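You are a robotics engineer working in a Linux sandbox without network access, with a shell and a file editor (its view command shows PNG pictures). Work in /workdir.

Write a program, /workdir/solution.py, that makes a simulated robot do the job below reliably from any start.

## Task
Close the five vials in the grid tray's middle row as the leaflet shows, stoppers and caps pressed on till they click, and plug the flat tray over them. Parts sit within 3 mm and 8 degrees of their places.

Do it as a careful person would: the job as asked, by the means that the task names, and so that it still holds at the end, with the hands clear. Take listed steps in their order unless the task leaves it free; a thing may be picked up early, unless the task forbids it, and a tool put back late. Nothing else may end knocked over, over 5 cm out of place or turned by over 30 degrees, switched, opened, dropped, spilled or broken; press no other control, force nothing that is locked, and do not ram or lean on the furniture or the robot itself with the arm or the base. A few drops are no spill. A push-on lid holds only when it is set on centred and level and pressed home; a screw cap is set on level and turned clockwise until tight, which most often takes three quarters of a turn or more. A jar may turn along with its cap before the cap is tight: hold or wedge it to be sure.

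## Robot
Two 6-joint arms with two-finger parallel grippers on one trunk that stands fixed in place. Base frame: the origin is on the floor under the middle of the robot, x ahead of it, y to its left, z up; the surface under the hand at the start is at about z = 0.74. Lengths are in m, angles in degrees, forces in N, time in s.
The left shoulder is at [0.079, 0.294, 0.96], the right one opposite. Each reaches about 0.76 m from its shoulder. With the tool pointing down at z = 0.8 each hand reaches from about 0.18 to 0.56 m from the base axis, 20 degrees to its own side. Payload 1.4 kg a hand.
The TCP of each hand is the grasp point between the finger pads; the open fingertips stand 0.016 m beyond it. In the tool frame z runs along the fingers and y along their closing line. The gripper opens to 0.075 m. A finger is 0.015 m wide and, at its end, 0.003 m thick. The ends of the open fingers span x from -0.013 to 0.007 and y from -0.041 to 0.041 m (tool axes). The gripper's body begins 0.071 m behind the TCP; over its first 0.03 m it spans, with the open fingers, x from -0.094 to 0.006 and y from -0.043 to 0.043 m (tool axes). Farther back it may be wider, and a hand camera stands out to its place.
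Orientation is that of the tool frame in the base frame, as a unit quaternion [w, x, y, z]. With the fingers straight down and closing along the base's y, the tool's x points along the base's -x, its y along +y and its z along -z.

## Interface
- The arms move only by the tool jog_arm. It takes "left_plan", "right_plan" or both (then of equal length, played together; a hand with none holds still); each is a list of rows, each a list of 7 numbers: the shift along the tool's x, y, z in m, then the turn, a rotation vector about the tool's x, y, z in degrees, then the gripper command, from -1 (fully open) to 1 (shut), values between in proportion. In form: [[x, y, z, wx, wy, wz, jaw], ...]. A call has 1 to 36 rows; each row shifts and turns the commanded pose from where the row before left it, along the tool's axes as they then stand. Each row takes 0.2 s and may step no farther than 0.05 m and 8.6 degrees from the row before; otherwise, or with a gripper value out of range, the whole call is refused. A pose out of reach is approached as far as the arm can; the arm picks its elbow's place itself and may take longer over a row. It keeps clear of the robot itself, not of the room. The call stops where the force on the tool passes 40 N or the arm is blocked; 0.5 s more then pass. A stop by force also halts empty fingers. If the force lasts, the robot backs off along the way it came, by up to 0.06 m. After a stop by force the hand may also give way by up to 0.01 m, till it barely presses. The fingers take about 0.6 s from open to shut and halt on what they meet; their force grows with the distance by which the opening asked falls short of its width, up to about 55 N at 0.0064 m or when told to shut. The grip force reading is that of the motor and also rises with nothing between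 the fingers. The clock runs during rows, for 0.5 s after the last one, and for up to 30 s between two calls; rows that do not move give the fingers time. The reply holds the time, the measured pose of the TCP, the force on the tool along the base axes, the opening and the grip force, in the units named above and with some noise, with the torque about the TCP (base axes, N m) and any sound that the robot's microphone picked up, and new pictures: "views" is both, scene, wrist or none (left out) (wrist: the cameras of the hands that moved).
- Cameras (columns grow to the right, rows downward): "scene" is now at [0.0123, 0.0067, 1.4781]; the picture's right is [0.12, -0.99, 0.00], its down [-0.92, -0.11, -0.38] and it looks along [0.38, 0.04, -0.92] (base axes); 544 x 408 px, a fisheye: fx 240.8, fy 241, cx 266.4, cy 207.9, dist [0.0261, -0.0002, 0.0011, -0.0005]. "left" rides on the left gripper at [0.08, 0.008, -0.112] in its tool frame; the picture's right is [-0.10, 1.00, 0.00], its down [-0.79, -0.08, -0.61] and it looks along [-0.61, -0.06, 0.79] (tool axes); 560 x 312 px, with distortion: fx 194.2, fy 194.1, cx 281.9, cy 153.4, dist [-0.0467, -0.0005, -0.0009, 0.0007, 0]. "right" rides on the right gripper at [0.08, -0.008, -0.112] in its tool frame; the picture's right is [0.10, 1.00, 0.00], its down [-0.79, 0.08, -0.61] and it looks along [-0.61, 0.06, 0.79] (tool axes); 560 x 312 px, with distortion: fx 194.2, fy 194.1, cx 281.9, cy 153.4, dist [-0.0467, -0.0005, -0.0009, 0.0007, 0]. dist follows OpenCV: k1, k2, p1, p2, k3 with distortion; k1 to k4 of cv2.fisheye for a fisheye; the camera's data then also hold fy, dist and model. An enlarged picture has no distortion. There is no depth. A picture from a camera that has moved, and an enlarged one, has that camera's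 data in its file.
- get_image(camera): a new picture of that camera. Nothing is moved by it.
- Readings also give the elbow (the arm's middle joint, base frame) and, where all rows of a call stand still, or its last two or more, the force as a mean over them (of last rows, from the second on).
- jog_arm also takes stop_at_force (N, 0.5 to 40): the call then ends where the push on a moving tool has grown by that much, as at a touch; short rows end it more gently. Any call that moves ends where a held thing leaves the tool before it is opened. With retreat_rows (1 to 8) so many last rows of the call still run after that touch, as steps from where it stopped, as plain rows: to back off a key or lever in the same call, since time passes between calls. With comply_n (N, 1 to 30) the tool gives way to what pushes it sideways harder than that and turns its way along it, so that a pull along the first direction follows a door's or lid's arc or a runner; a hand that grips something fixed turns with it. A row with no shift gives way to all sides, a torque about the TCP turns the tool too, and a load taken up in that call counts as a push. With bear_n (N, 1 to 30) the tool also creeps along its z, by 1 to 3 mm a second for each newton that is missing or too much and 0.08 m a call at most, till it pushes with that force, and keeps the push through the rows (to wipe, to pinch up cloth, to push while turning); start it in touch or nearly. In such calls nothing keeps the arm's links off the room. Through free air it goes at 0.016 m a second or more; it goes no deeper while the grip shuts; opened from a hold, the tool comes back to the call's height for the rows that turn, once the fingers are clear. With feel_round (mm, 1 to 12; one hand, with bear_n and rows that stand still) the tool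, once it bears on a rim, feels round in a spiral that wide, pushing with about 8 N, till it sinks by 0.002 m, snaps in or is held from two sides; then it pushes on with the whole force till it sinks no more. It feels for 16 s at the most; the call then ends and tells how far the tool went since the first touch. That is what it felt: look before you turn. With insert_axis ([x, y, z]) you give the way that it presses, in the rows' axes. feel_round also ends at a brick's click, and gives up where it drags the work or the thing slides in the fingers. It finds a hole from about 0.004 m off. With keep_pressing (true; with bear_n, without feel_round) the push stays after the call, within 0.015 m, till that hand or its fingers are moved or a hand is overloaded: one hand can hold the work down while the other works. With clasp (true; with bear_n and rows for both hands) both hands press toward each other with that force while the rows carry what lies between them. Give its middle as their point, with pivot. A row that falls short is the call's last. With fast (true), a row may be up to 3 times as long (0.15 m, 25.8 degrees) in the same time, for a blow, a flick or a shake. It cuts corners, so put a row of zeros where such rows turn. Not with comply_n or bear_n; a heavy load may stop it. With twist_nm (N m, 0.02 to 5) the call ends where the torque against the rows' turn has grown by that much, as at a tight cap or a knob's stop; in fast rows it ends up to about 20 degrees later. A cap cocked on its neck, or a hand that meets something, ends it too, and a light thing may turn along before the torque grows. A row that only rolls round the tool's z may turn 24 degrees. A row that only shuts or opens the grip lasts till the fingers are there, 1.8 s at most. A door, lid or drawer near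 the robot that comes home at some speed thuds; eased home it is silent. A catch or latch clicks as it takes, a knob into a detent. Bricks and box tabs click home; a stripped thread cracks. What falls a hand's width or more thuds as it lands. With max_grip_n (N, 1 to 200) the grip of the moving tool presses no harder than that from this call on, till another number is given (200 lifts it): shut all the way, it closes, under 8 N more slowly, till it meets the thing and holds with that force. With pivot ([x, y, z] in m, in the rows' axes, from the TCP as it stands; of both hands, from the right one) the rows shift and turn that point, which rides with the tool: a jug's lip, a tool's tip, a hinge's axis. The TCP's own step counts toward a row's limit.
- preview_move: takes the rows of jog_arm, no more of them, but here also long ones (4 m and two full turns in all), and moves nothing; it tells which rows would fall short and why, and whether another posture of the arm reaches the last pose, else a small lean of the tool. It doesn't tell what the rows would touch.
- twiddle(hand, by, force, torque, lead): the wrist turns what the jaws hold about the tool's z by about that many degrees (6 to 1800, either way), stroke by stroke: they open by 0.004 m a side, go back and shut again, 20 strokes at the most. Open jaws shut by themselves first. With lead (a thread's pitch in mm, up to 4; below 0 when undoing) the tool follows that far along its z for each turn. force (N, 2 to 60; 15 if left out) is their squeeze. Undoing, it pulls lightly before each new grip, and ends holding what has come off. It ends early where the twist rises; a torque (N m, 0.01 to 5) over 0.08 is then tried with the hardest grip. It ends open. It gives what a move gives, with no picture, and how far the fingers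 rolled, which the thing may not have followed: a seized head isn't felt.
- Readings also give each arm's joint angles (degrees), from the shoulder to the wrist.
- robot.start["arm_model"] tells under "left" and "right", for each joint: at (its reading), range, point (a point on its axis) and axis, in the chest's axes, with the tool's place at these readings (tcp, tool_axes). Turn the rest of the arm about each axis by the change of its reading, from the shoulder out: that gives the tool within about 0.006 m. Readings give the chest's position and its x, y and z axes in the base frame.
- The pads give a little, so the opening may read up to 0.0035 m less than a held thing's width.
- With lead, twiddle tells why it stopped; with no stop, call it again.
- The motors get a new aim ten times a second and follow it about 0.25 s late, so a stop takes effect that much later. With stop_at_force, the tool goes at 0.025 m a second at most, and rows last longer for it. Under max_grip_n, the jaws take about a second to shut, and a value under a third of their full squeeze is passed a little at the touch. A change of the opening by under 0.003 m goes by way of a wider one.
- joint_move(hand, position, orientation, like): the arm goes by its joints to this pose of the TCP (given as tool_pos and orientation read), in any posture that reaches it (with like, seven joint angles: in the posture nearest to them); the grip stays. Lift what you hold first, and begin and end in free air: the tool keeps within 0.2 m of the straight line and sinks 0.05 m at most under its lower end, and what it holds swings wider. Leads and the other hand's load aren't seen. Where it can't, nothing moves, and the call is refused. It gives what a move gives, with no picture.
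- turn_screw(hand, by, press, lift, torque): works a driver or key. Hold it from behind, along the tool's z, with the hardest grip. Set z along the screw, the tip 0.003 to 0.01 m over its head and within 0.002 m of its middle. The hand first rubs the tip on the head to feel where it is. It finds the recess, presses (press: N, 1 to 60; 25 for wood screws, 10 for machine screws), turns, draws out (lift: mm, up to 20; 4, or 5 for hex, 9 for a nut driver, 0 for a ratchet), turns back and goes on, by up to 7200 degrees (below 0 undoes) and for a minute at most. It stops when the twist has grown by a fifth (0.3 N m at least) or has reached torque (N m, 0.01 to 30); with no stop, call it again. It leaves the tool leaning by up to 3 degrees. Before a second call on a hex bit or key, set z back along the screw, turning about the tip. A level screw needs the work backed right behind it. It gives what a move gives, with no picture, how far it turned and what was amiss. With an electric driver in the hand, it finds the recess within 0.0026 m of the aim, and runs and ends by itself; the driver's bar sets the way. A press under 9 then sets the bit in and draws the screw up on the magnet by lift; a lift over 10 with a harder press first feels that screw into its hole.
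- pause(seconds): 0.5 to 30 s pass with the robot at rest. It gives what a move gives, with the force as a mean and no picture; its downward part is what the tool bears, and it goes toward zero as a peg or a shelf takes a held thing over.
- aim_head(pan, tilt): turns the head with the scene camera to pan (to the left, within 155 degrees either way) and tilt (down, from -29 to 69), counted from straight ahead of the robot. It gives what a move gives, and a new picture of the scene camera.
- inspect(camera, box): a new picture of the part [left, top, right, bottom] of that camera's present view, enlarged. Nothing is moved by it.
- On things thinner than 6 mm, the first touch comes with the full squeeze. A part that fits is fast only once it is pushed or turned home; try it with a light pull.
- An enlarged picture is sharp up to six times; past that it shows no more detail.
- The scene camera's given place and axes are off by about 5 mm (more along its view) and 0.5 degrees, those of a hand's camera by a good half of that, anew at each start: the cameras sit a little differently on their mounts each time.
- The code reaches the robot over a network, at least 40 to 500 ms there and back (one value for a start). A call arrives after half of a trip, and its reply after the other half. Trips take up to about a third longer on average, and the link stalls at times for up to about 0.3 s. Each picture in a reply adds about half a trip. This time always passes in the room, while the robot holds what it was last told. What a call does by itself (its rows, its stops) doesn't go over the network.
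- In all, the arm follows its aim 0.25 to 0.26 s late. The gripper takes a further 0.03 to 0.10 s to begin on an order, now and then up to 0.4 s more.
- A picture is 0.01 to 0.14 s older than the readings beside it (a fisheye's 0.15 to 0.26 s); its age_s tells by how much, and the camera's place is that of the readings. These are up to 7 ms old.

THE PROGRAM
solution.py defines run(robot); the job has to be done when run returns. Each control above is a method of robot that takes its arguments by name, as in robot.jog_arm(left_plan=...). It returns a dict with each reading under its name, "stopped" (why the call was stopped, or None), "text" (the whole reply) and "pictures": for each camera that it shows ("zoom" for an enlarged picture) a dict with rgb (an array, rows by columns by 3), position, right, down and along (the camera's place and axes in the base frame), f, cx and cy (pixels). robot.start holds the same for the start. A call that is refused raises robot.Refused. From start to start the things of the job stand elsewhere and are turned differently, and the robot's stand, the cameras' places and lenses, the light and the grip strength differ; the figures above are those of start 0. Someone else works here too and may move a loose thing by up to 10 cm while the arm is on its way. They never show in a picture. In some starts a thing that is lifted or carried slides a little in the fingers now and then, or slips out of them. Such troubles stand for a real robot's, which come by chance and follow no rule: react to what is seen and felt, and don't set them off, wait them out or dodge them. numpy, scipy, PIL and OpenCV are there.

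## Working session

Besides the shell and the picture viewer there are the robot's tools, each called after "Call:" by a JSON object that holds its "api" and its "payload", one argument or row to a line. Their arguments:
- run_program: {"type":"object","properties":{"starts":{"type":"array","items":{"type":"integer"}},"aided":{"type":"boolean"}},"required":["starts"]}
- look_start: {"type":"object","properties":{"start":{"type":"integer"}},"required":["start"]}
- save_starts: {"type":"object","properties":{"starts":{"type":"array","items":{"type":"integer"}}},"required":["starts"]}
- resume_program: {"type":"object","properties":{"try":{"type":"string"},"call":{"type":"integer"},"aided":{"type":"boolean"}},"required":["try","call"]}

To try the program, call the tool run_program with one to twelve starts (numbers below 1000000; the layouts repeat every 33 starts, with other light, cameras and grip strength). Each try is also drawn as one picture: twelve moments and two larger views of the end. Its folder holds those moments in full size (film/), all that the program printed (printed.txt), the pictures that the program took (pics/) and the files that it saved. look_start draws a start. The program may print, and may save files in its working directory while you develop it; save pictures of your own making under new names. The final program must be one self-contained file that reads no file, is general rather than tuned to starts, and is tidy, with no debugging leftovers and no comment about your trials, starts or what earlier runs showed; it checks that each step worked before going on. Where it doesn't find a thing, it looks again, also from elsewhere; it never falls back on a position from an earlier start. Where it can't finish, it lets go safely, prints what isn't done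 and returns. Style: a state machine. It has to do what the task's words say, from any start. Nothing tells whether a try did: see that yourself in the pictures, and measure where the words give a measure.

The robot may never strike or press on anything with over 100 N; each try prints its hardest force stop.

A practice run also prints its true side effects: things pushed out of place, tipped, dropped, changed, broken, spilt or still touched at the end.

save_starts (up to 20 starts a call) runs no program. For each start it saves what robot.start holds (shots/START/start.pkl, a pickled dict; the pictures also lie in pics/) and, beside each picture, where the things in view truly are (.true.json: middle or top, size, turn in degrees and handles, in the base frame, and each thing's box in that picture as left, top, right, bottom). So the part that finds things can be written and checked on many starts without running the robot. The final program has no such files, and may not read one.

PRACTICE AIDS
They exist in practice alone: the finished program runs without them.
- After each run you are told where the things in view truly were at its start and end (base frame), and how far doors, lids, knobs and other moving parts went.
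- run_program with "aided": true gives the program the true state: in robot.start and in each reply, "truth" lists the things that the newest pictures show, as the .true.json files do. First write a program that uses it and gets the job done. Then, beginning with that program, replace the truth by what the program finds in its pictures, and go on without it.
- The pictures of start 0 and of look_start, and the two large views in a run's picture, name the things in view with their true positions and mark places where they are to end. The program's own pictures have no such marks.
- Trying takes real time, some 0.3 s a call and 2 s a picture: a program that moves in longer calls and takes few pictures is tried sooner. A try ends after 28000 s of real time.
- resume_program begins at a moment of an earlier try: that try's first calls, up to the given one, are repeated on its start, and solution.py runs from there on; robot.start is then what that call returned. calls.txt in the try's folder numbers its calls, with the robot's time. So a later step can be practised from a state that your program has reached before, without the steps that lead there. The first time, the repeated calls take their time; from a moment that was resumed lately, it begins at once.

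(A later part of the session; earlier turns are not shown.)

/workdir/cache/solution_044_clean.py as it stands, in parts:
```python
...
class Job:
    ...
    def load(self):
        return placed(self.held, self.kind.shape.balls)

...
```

View /workdir/pics/ends44.png

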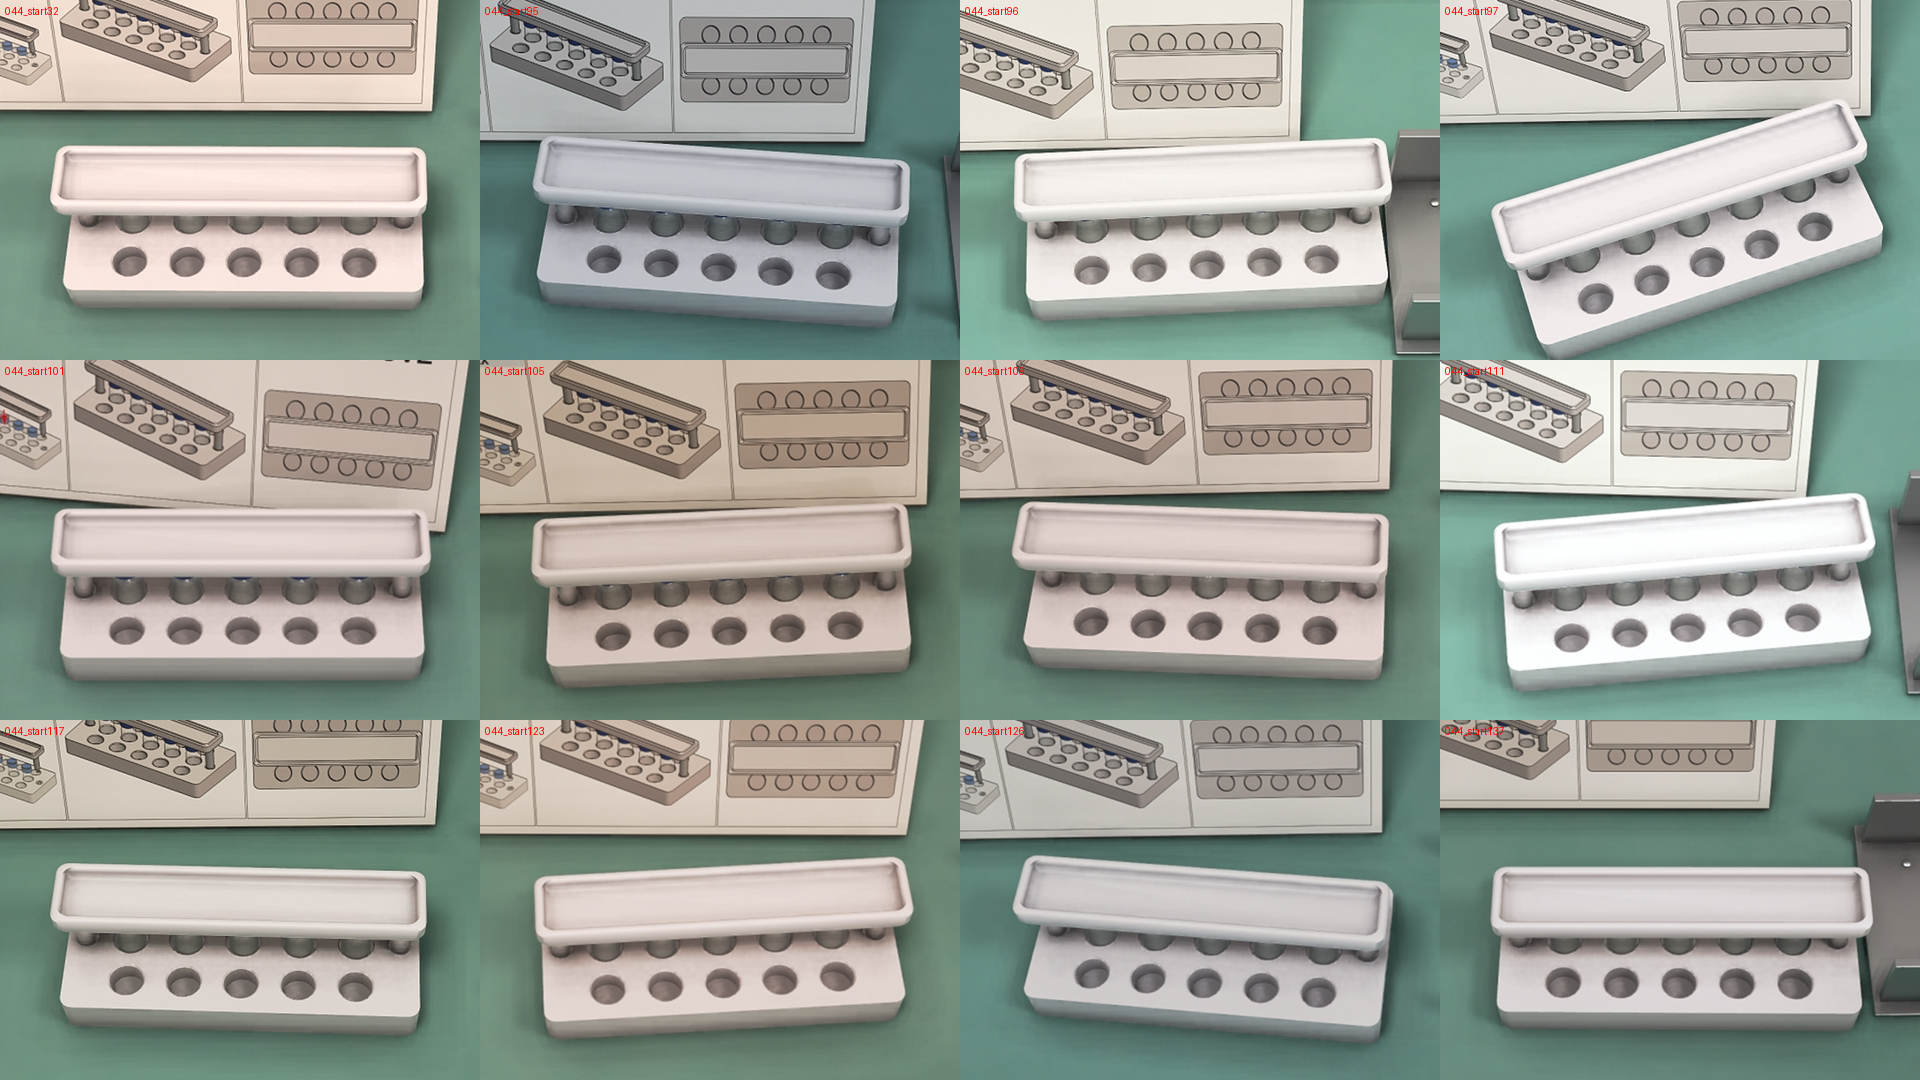

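View /workdir/pics/pre44.png

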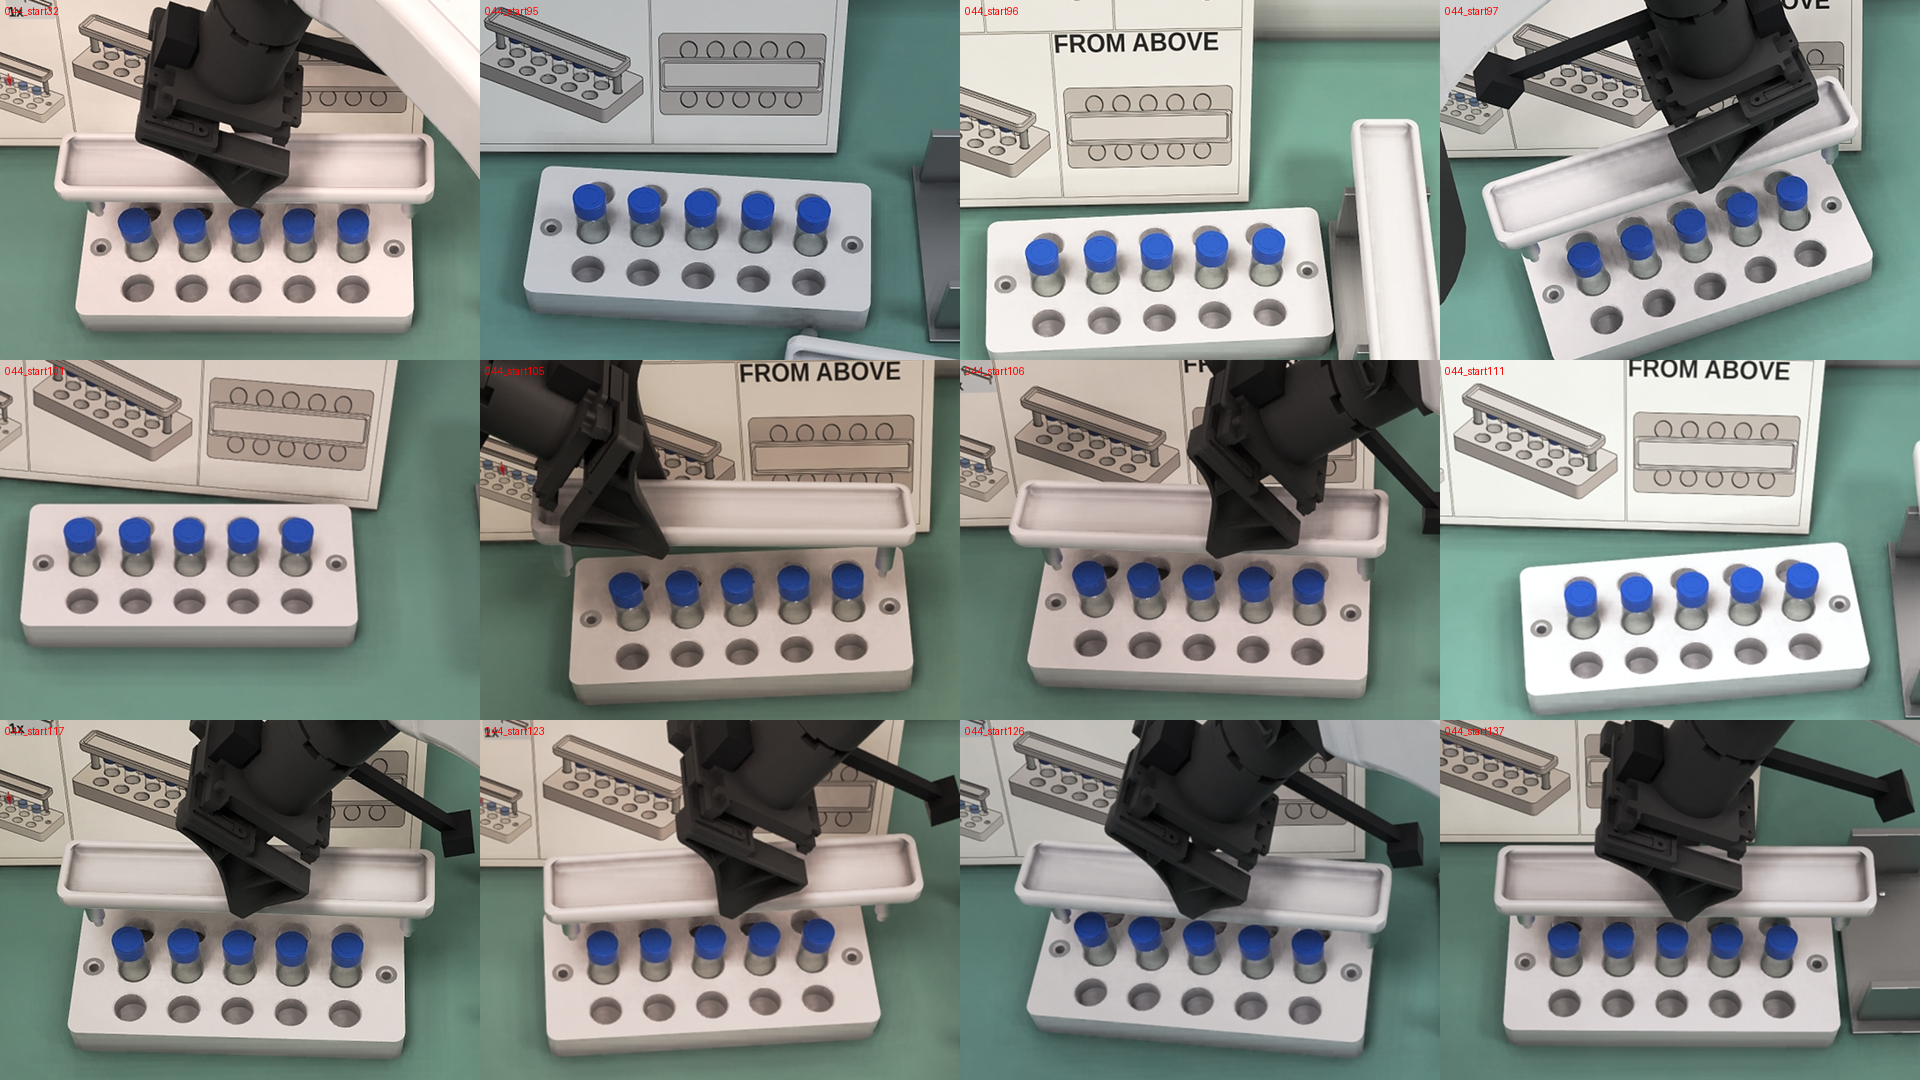

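```bash
cd /workdir; sed -n '1035,1115p' runs/044_start95/calls.txt | tr '\n' ';'; echo; grep -n "class State" -A32 solution.py; grep -n "def .*cover" solution.py; grep -n "print(" solution.py
```

```text
1035 1482.8 s jog_arm;1036 1483.1 s inspect;1037 1488.6 s jog_arm;1038 1489.8 s jog_arm;1039 1490.9 s jog_arm;1040 1491.2 s inspect;1041 1496.9 s jog_arm;1042 1497.8 s jog_arm;1043 1498.8 s jog_arm;1044 1499.8 s jog_arm;1045 1500.7 s jog_arm;1046 1501.7 s jog_arm;1047 1502.6 s jog_arm;1048 1503.6 s jog_arm;1049 1504.6 s jog_arm;1050 1505.5 s jog_arm;1051 1506.5 s jog_arm;1052 1507.4 s jog_arm;1053 1507.7 s inspect;1054 1513.4 s jog_arm;1055 1515.0 s jog_arm;1056 1517.2 s jog_arm;1057 1525.6 s jog_arm;1058 1530.8 s jog_arm;1059 1531.0 s inspect;
1753:class State(Enum):
1754-    SURVEY = auto()           # park the arms, and find all things with the head's camera
1755-    CALIBRATE = auto()        # learn how far an arm's readings are off
1756-    CHOOSE = auto()           # plan the next part's way: vials, then stoppers, then caps, then the cover
1757-    SEARCH = auto()           # look for it with the hands' cameras
1758-    MAKE_ROOM = auto()        # slide the grid tray a little, if it bars the way to the part
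1759-    PICK = auto()             # take it up
1760-    HAND_OVER = auto()        # pass it to the other hand, for a new grip
1761-    SET_DOWN = auto()         # put it on the table, for a new grip
1762-    CARRY = auto()            # bring it over its seat
1763-    ALIGN = auto()            # centre it there by sight
1764-    INSERT = auto()           # set it in
1765-    TUG = auto()              # try whether a cap is fast
1766-    PRESS = auto()            # press it home with the fingertips
1767-    CHECK = auto()            # see that it is home
1768-    RECOVER = auto()          # back off after a trouble
1769-    FINISH = auto()           # let go, park and report
1770-    DONE = auto()
1771-
1772-
1773-class Job:
1774-    """Each state is the method of its name, which returns the next state. A Trouble leads to RECOVER."""
1775-    PATIENCE = 8
1776-    # Where to try again, in mm, along the camera's line of sight and across it.
1777-    TRIAL_OFFSETS = ((0, 0), (0, 0), (-1.1, 0), (1.1, 0), (0, 1.2), (0, -1.2), (-2.2, 0), (2.2, 0))
1778-
1779-    def __init__(self, robot):
1780-        self.robot, self.head, self.random = robot, Head(robot), np.random.default_rng(1)
1781-        self.arms = [Arm(robot, side) for side in ("left", "right")]
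1782-        self.stacks, self.covered = np.zeros(5, int), False
1783-        self.scene, self.plan = None, NO_PLAN
1784-        self.held = None              # the part's pose in the tool's frame
1785-        self.tray = None              # the grid tray's pose, as last seen
465:def cover_outline(eye):
474:def hollow_cover_outline(eye):
614:def cover_grips():
822:    def stains(self, image, cover):
830:    def fit_cover(self, image, middle, lengthwise, tilt):
844:    def find_cover(self, white):
856:    def find_stand(self, cover):
1635:def sight_cover(view, guess, near, free_axis, spread):
1652:def sight_held_cover(view, tool, held):
2163:    def recover(self):
1799:                print(f"{state.name.lower()}: {trouble}")
2182:        print("The job is done." if self.covered else "Not fitted: " + ", ".join(missing + ["the cover"]))
```

View /workdir/runs/044_start95/film.png

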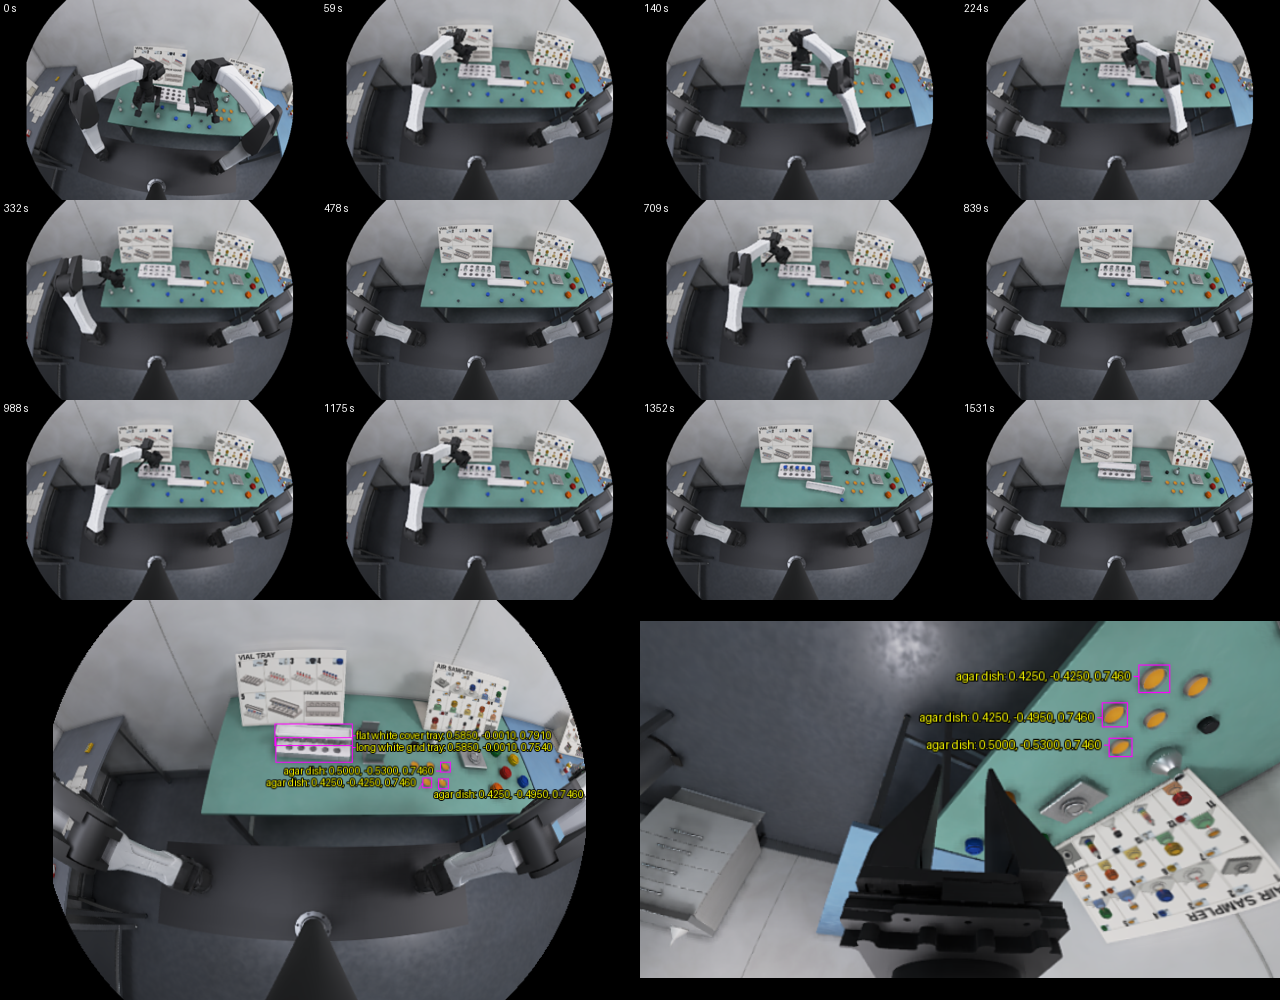

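```bash
cd /workdir; cat > /tmp/seq.py <<'EOF'
import glob, sys, json
from PIL import Image, ImageDraw
run,a,b=sys.argv[1],int(sys.argv[2]),int(sys.argv[3])
ps=[p for p in sorted(glob.glob(run+'/pics/*.png'),key=lambda p:int(p.split('/')[-1].split('_')[0])) if a<=int(p.split('/')[-1].split('_')[0])<=b]
W=200;C=10
sheet=Image.new('RGB',(W*C,W*((len(ps)+C-1)//C)))
for i,p in enumerate(ps):
    im=Image.open(p).convert('RGB'); im.thumbnail((W,W))
    ImageDraw.Draw(im).text((3,3),p.split('/')[-1][:-4],fill=(255,0,0))
    sheet.paste(im,((i%C)*W,(i//C)*W))
sheet.save('pics/seq95.png'); print(len(ps))
EOF
python3 /tmp/seq.py runs/044_start95 985 1074; sed -n '1786,1990p' solution.py
```

```text
31
        self.origin = None            # its pose before it was first slid aside
        self.home = None              # the part's final pose in the grid tray's frame
        self.unchecked = False        # a part has been brought to its seat, and not yet looked at there
        self.attempts = self.troubles = self.regrips = 0

    def step(self, state):
        return getattr(self, state.name.lower())()

    def run(self, state=State.SURVEY):
        while state is not State.DONE:
            try:
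                state = self.step(state)
            except Exception as trouble:
                print(f"{state.name.lower()}: {trouble}")
                self.troubles += 1
                state = State.RECOVER if self.troubles <= self.PATIENCE + 3 else State.FINISH

    @property
    def kind(self):
        return (*SMALL_PARTS, COVERS)[self.stacks.min()]

    @property
    def arm(self):
        return self.plan.arm

    @property
    def things(self):
        return self.scene.things if self.scene else [Thing(TRUNK, Pose())]

    @property
    def planner(self):
        seats = [2] if self.kind is COVERS else np.flatnonzero(self.stacks == self.stacks.min())
        return Planner(self.scene, self.kind, seats, self.arms, self.troubles, self.regrips)

    @property
    def onward(self):
        """The state that takes the held part where the plan has it go."""
        return {ON_TABLE: State.SET_DOWN, IN_THE_AIR: State.HAND_OVER}.get(self.plan.place, State.CARRY)

    @property
    def blind(self):
        """Whether the hand that is to take a small part will not see it then."""
        tools, things = self.plan.part @ self.plan.grip.poses[None], self.scene.without(self.plan.part.p)
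        return self.kind in SMALL_PARTS and is_hidden(self.arm, tools, tools(FINGER_TIP * Z), things).all()

    @property
    def undone(self):
        """Whether a seat that had its vial has since been seen empty."""
        return (self.scene.stacks != self.stacks).any()

    @property
    def true_grip(self):
        return self.plan.grip._replace(poses=self.held.inverse)

    @property
    def grip_will_do(self):
        """Whether the part sits in the fingers much as planned, so that the hand has room at the seat."""
        hand = placed(self.plan.target @ self.held.inverse[None], hand_balls(self.arm.opening))
        slip = norm(self.held.inverse.step_to(self.plan.grip.poses)[3:])
        return (is_held(self.arm, self.plan.grip) and slip < 14 * DEG
                and clearance(hand, self.scene.without(self.plan.target.p))[0] > -GRAZE)

    @property
    def load(self):
        return placed(self.held, self.kind.shape.balls)

    @property
    def seat(self):
        return self.tray @ self.home

    @property
    def trial_offset(self):
        sight = spun(Z, bearing(self.seat.p - self.arm.pose(self.arm.mount.p)))
        return sight(np.r_[self.TRIAL_OFFSETS[self.attempts], 0] * MM)

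    def tool_over_seat(self, height):
        """The tool's pose that has the held part's foot at that height over the tray."""
        return self.seat @ self.held.inverse + Z * (height - self.kind.home)

    def around(self, arm):
        """All that may be in that arm's way."""
        return self.things + [other.body(other.pose, other.opening, self.load if self.holds(other) else NO_LOAD)
                              for other in self.arms if other is not arm]

    def holds(self, arm):
        return self.held is not None and arm is self.arm

    def adopt(self, plan):
        self.plan, self.tray = plan, self.scene.tray
        self.home = self.tray.inverse @ plan.target
        self.attempts, self.unchecked, plan.arm.snapped = 0, False, False

    def go_for(self, part):
        """Plans anew for a part that a hand's camera has made out."""
        part += Z * max(0, TABLE - part(self.kind.shape.points)[:, 2].min())
        self.scene.replace(self.kind.shape, part)
        return self.fetch([part])

    def fetch(self, parts):
        self.adopt(self.planner.fetch(parts, self.origin or self.scene.tray))
        self.park([arm for arm in self.arms if arm is not self.arm])
        return State.MAKE_ROOM if self.plan.place is ASIDE else State.PICK

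    def park(self, arms=None):
        for arm in arms or sorted(self.arms, key=self.holds):
            if self.holds(arm):
                self.bring(parking_pose(arm, self.things, self.load))
            elif norm(arm.pose.p - arm.park.p) > 0.04:
                travel(arm, arm.park, self.around(arm))

    def bring(self, tool):
        travel(self.arm, tool, self.things, self.load, 20 * MM + 0.18 * self.kind.shape.size)
        self.check_grip()

    def check_grip(self):
        if self.arm.opening < 2 * MM:
            self.held = None
            raise Trouble(f"the {self.kind.name} has slipped out of the fingers")

    def sight_load(self):
        """Finds the part in the fingers. The long cover takes the head's camera, whose picture is then given back."""
        arm = self.arm
        self.check_grip()
        if self.kind in SMALL_PARTS:
            self.held = sight_held(arm, self.kind, self.held)
            return None
        view = self.head.look_at(arm.pose(self.held(COVER.centre)), 0.18)
        arm.hide_in(view)
        self.held = sight_held_cover(view, arm.pose, self.plan.grip.poses.inverse)
        view.hide(COVER, arm.pose @ self.held)
        return view

    def tray_from_hand(self):
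        """The grid tray's pose; a camera that is hardly above it is not asked."""
        if self.arm.pose(self.arm.mount.p)[2] < self.tray.p[2] + 20 * MM:
            return self.tray
        view = self.arm.look()
        for seat in np.flatnonzero(self.stacks):
            view.hide(CLOSED_VIAL, self.tray @ Pose(HOLES[seat]))
        return sight_tray(view, self.tray)

    def sight_work(self):
        view = self.sight_load()
        self.tray = follow_tray(view, self.tray) if view else self.tray_from_hand()

    def release(self):
        self.arm.relax()
        self.scene.things.append(Thing(self.kind.shape, self.arm.pose @ self.held))
        self.held = None
        let_go(self.arm, self.kind, self.plan.grip)

    def leave_in_seat(self):
        self.attempts = 0
        self.release()
        return State.PRESS if self.kind.clicks and not self.arm.snapped else State.CHECK

    def try_again(self):
        self.arm.relax()
        self.attempts += 1
        return State.ALIGN

    def survey(self):
        self.park()
        self.scene = Scene(self.head.overview((0, 10, -10)[self.troubles % 3]), self.stacks)
        return State.CHOOSE if all(arm.calibrated for arm in self.arms) else State.CALIBRATE

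    def choose(self):
        if self.held is not None:
            self.adopt(self.planner.put_away(self.arm, self.true_grip, self.troubles < 4 and not self.undone))
            return self.onward
        self.stacks = self.scene.stacks
        if self.troubles > self.PATIENCE:
            return State.FINISH
        if not self.scene.loose(self.kind) or self.troubles == self.PATIENCE // 2:
            return State.SEARCH
        state = self.fetch(self.scene.loose(self.kind))
        return State.SEARCH if state is State.PICK and self.blind else state

    def search(self):
        """Looks for the next part with the hands' cameras, place by place."""
        for place in self.scene.hiding_places(self.kind):
            arm, other = sorted(self.arms, key=lambda each: norm(each.base - place))
            self.park([other])
            arm.asked_opening = FULLY_OPEN
            tools = arm.model.tool(lookouts(arm, place + circle(8) * 50 * MM, self.things, 45 * MM, self.random)[:6])
            if len(tools):
                travel(arm, tools[unit(tools(arm.mount.p) - place)[:, 2].argmax()], self.things, rest=4)
                part = look_for(arm, self.kind, place, self.scene)
                if part is not None:
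                    return self.go_for(part)
        raise Trouble(f"the hands' cameras find no {self.kind.name}")

    def calibrate(self):
        """Looks at the grid tray from postures that differ widely, and fits the arm's model to what is seen."""
        arm, tray = next(arm for arm in self.arms if not arm.calibrated), self.scene.tray
        arm.asked_opening = FULLY_OPEN
        arm.sightings, visited, mounted = [], [], False
        while len(arm.sightings) < 7 and len(visited) < 12:
            margin = 55 * MM if len(arm.sightings) < 3 else 35 * MM
            options = lookouts(arm, tray(HOLES), self.things, margin, self.random)
            novelty = norm(options[:, None] - visited).min(1) if visited else -norm(options - options.mean(0))
            visited.append(options[novelty.argmax()])
            travel(arm, arm.model.tool(visited[-1]), self.things, margin=margin, rest=5)
            mounted = mounted or arm.find_mount()
            match = find_tray(arm.look(), tray.p, 0.05, [0.05] * 3 + [0.1] * 3)
```

View /workdir/pics/seq95.png

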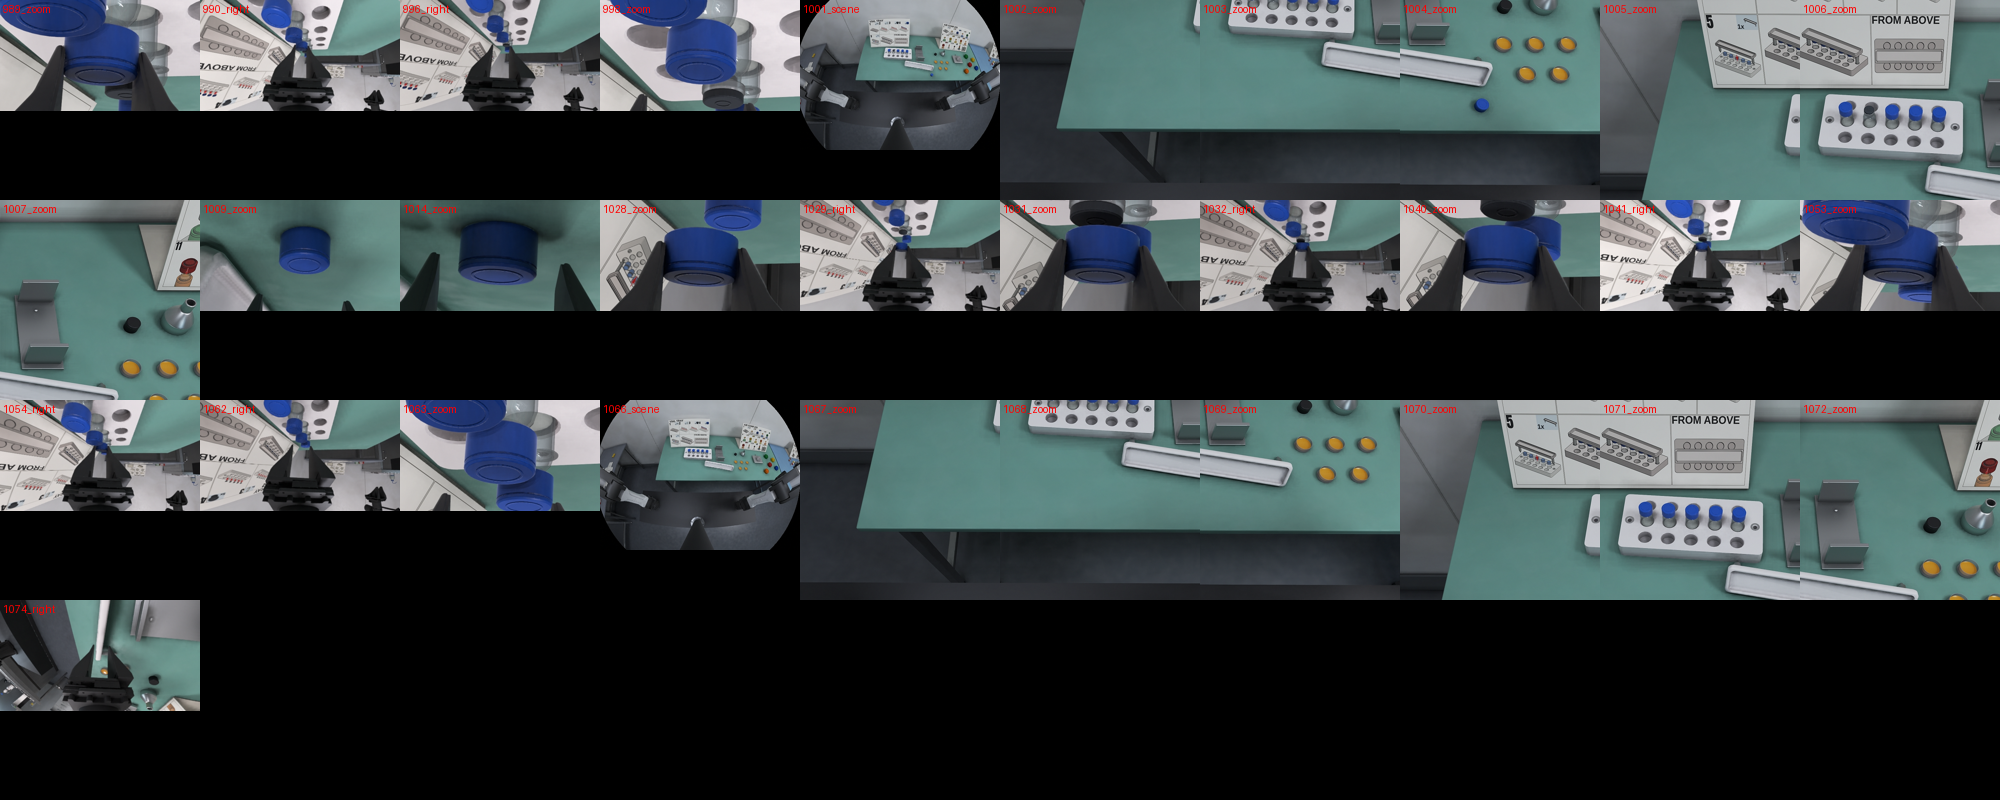

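```bash
cd /workdir; cat > /tmp/seq2.py <<'EOF'
import glob, sys, json
from PIL import Image, ImageDraw
run=sys.argv[1]
num=lambda p:int(p.split('/')[-1].split('_')[0])
sc=sorted(glob.glob(run+'/pics/*_scene.png'),key=num)
print([num(p) for p in sc])
W=400;H=300;C=5
sheet=Image.new('RGB',(W*C,H*((len(sc)+C-1)//C)))
for i,p in enumerate(sc):
    im=Image.open(p).convert('RGB').crop((220,110,380,230)).resize((W,H),Image.LANCZOS)
    ImageDraw.Draw(im).text((3,3),p.split('/')[-1][:-4],fill=(255,0,0))
    sheet.paste(im,((i%C)*W,(i//C)*H))
sheet.save('pics/seq95.png')
EOF
python3 /tmp/seq2.py runs/044_start95
```

```text
[0, 5, 38, 69, 135, 199, 262, 323, 384, 479, 544, 607, 686, 754, 827, 886, 942, 1001, 1066]
```

View /workdir/pics/seq95.png

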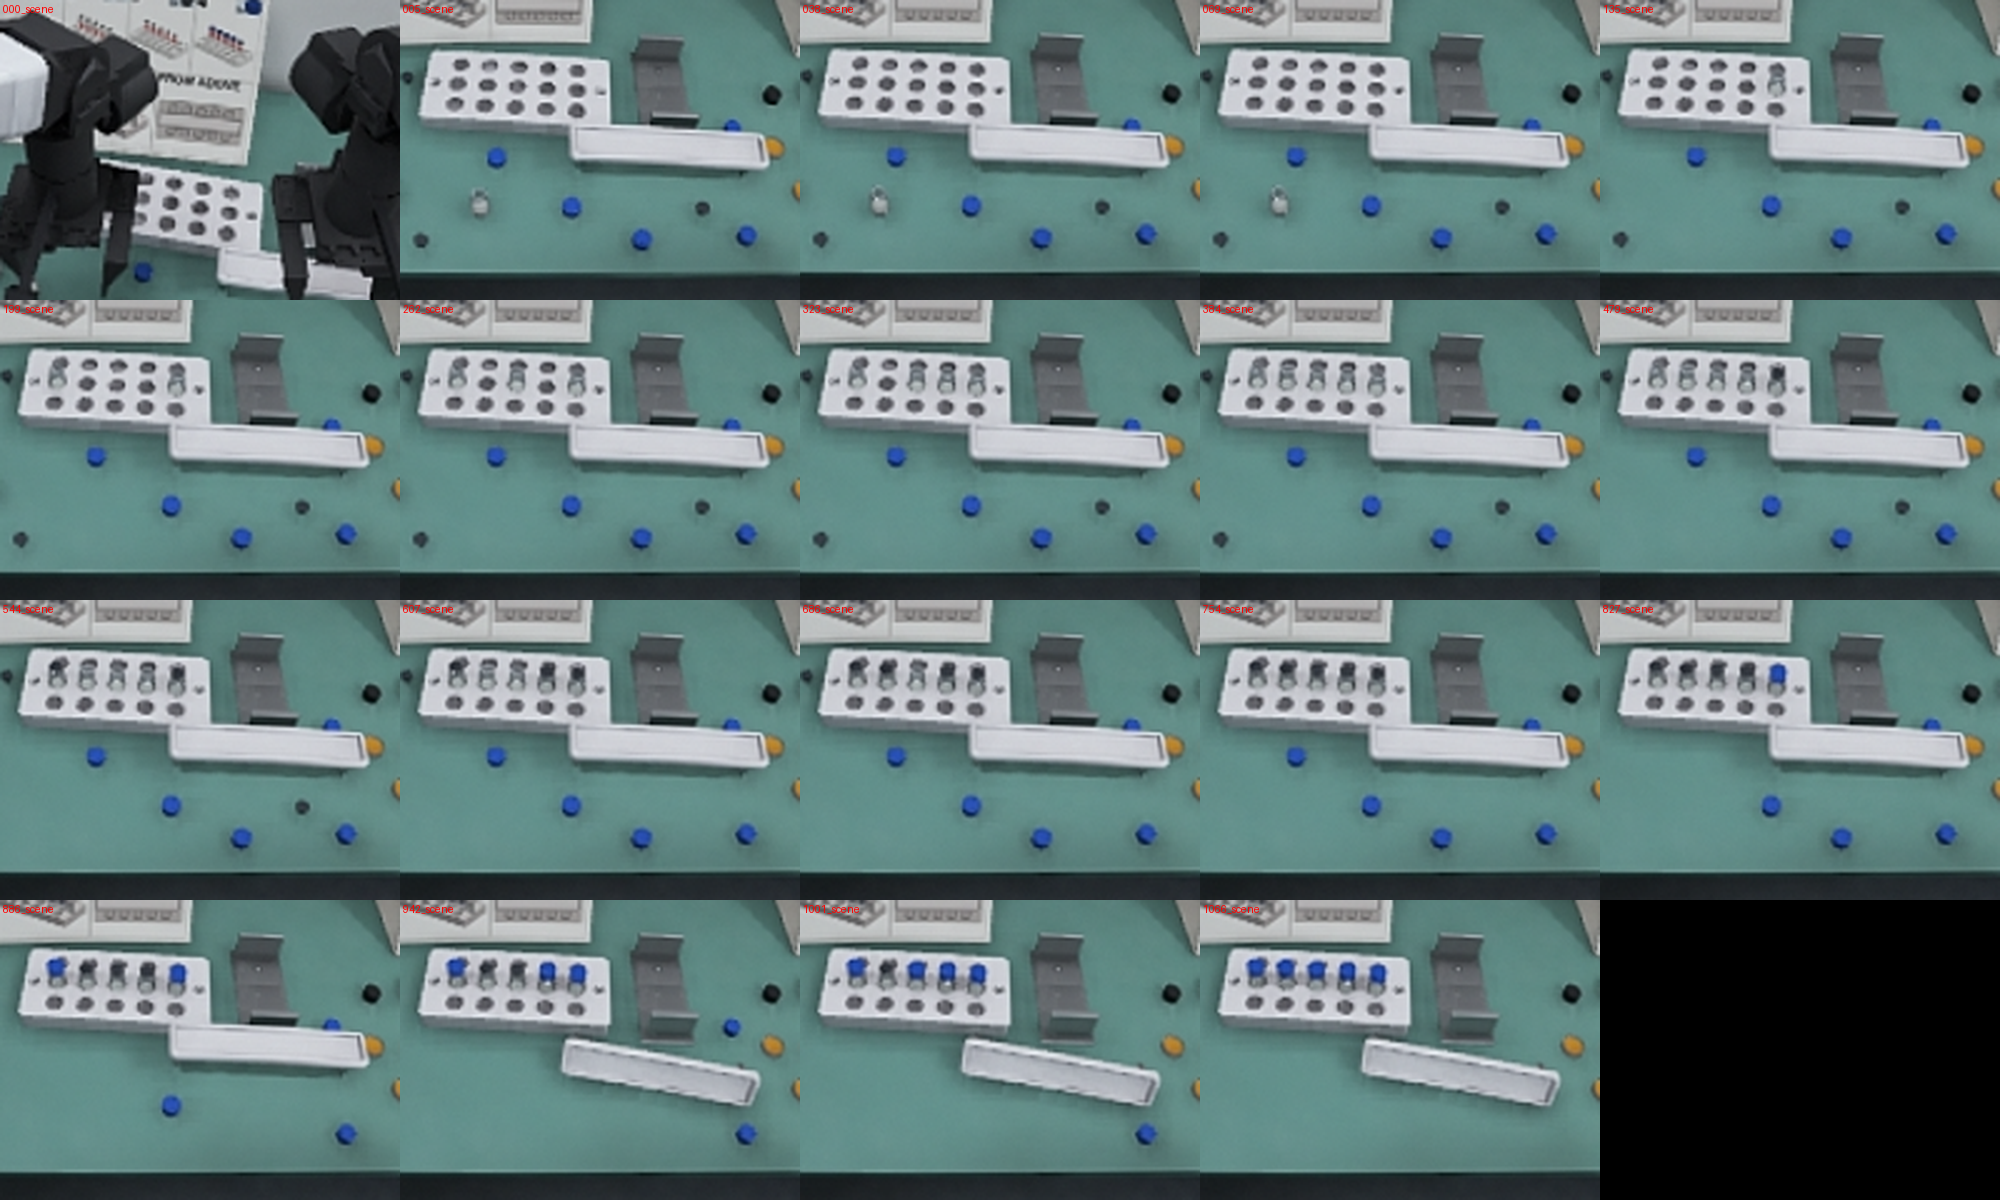

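```bash
cd /workdir; cat > /tmp/seq3.py <<'EOF'
import glob, sys, json, numpy as np
from PIL import Image, ImageDraw
run,a,b=sys.argv[1],int(sys.argv[2]),int(sys.argv[3])
num=lambda p:int(p.split('/')[-1].split('_')[0])
ps=[p for p in sorted(glob.glob(run+'/pics/*.png'),key=num) if a<=num(p)<=b]
W=490;H=280;C=4
sheet=Image.new('RGB',(W*C,H*((len(ps)+C-1)//C)))
for i,p in enumerate(ps):
    im=Image.open(p).convert('RGB'); im.thumbnail((W,H))
    d=json.load(open(p[:-4]+'.json')); print(p, np.round(d['position'],3), np.round(d['along'],2))
    ImageDraw.Draw(im).text((3,3),p.split('/')[-1][:-4],fill=(255,0,0))
    sheet.paste(im,((i%C)*W,(i//C)*H))
sheet.save('pics/seq95.png'); print(len(ps))
EOF
python3 /tmp/seq3.py runs/044_start95 893 941; ls -d runs/*_start29 runs/*_start62 runs/*_start95
cat > /tmp/all44.py <<'EOF'
import glob
from PIL import Image, ImageDraw
num=lambda p:int(p.split('/')[-1].split('_')[0])
runs=sorted(glob.glob('runs/044_*'),key=lambda r:int(r.split('start')[1]))
W=500;H=260
sheet=Image.new('RGB',(W*4,H*6))
for i,run in enumerate(runs):
    sc=sorted(glob.glob(run+'/pics/*_scene.png'),key=num)
    print(run,len(sc),[num(p) for p in sc])
    for j,p in enumerate((sc[1],sc[-1])):
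        im=Image.open(p).convert('RGB').crop((130,100,430,256)).resize((W,H),Image.LANCZOS)
        ImageDraw.Draw(im).text((3,3),run[9:]+' '+p.split('/')[-1][:-4],fill=(255,0,0))
        sheet.paste(im,(((i%2)*2+j)*W,(i//2)*H))
sheet.save('pics/all44.png')
EOF
python3 /tmp/all44.py
```

```text
runs/044_start95/pics/895_zoom.png [ 0.273 -0.008  0.836] [ 0.83 -0.45 -0.33]
runs/044_start95/pics/901_zoom.png [ 0.271 -0.004  0.816] [ 0.83 -0.45 -0.32]
runs/044_start95/pics/912_zoom.png [ 0.523 -0.175  0.892] [ 0.39  0.89 -0.25]
runs/044_start95/pics/913_right.png [ 0.523 -0.175  0.892] [ 0.39  0.89 -0.25]
runs/044_start95/pics/915_zoom.png [ 0.524 -0.176  0.877] [ 0.38  0.89 -0.24]
runs/044_start95/pics/916_right.png [ 0.524 -0.176  0.877] [ 0.38  0.89 -0.24]
runs/044_start95/pics/918_zoom.png [ 0.523 -0.176  0.874] [ 0.37  0.9  -0.24]
runs/044_start95/pics/919_right.png [ 0.523 -0.176  0.873] [ 0.37  0.9  -0.24]
runs/044_start95/pics/930_zoom.png [ 0.525 -0.175  0.853] [ 0.37  0.9  -0.22]
runs/044_start95/pics/931_right.png [ 0.525 -0.175  0.853] [ 0.37  0.9  -0.22]
runs/044_start95/pics/937_right.png [ 0.526 -0.177  0.872] [ 0.37  0.9  -0.21]
runs/044_start95/pics/939_zoom.png [ 0.526 -0.177  0.872] [ 0.37  0.9  -0.21]
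12
runs/032_start29
runs/038_start62
runs/044_start95
runs/044_start32 20 [0, 4, 36, 70, 131, 189, 254, 315, 331, 384, 451, 510, 575, 647, 711, 764, 815, 871, 924, 984]
runs/044_start95 19 [0, 5, 38, 69, 135, 199, 262, 323, 384, 479, 544, 607, 686, 754, 827, 886, 942, 1001, 1066]
runs/044_start96 19 [0, 4, 36, 68, 130, 199, 259, 332, 402, 474, 568, 654, 722, 790, 875, 928, 997, 1063, 1138]
runs/044_start97 20 [0, 4, 37, 65, 96, 162, 218, 274, 334, 387, 454, 517, 581, 637, 706, 760, 817, 886, 938, 992]
runs/044_start101 19 [0, 4, 37, 72, 129, 191, 246, 301, 371, 456, 520, 583, 658, 725, 781, 834, 883, 947, 1004]
runs/044_start105 19 [0, 5, 38, 70, 137, 195, 254, 310, 376, 451, 521, 589, 661, 726, 775, 833, 896, 949, 1009]
runs/044_start106 19 [0, 4, 35, 69, 139, 192, 251, 313, 371, 454, 525, 595, 663, 732, 790, 859, 935, 986, 1058]
runs/044_start111 19 [0, 4, 38, 70, 144, 200, 264, 331, 391, 463, 534, 616, 680, 744, 815, 870, 938, 990, 1074]
runs/044_start117 21 [0, 5, 37, 71, 131, 199, 253, 308, 369, 439, 504, 568, 645, 677, 712, 793, 849, 908, 957, 1015, 1071]
runs/044_start123 19 [0, 4, 37, 68, 127, 183, 240, 304, 362, 429, 503, 567, 631, 690, 747, 795, 846, 904, 961]
runs/044_start126 19 [0, 4, 36, 67, 124, 182, 241, 300, 352, 420, 484, 554, 615, 677, 730, 779, 852, 909, 967]
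runs/044_start137 20 [0, 4, 37, 68, 96, 166, 236, 291, 345, 410, 473, 540, 602, 668, 739, 793, 847, 900, 965, 1019]
```

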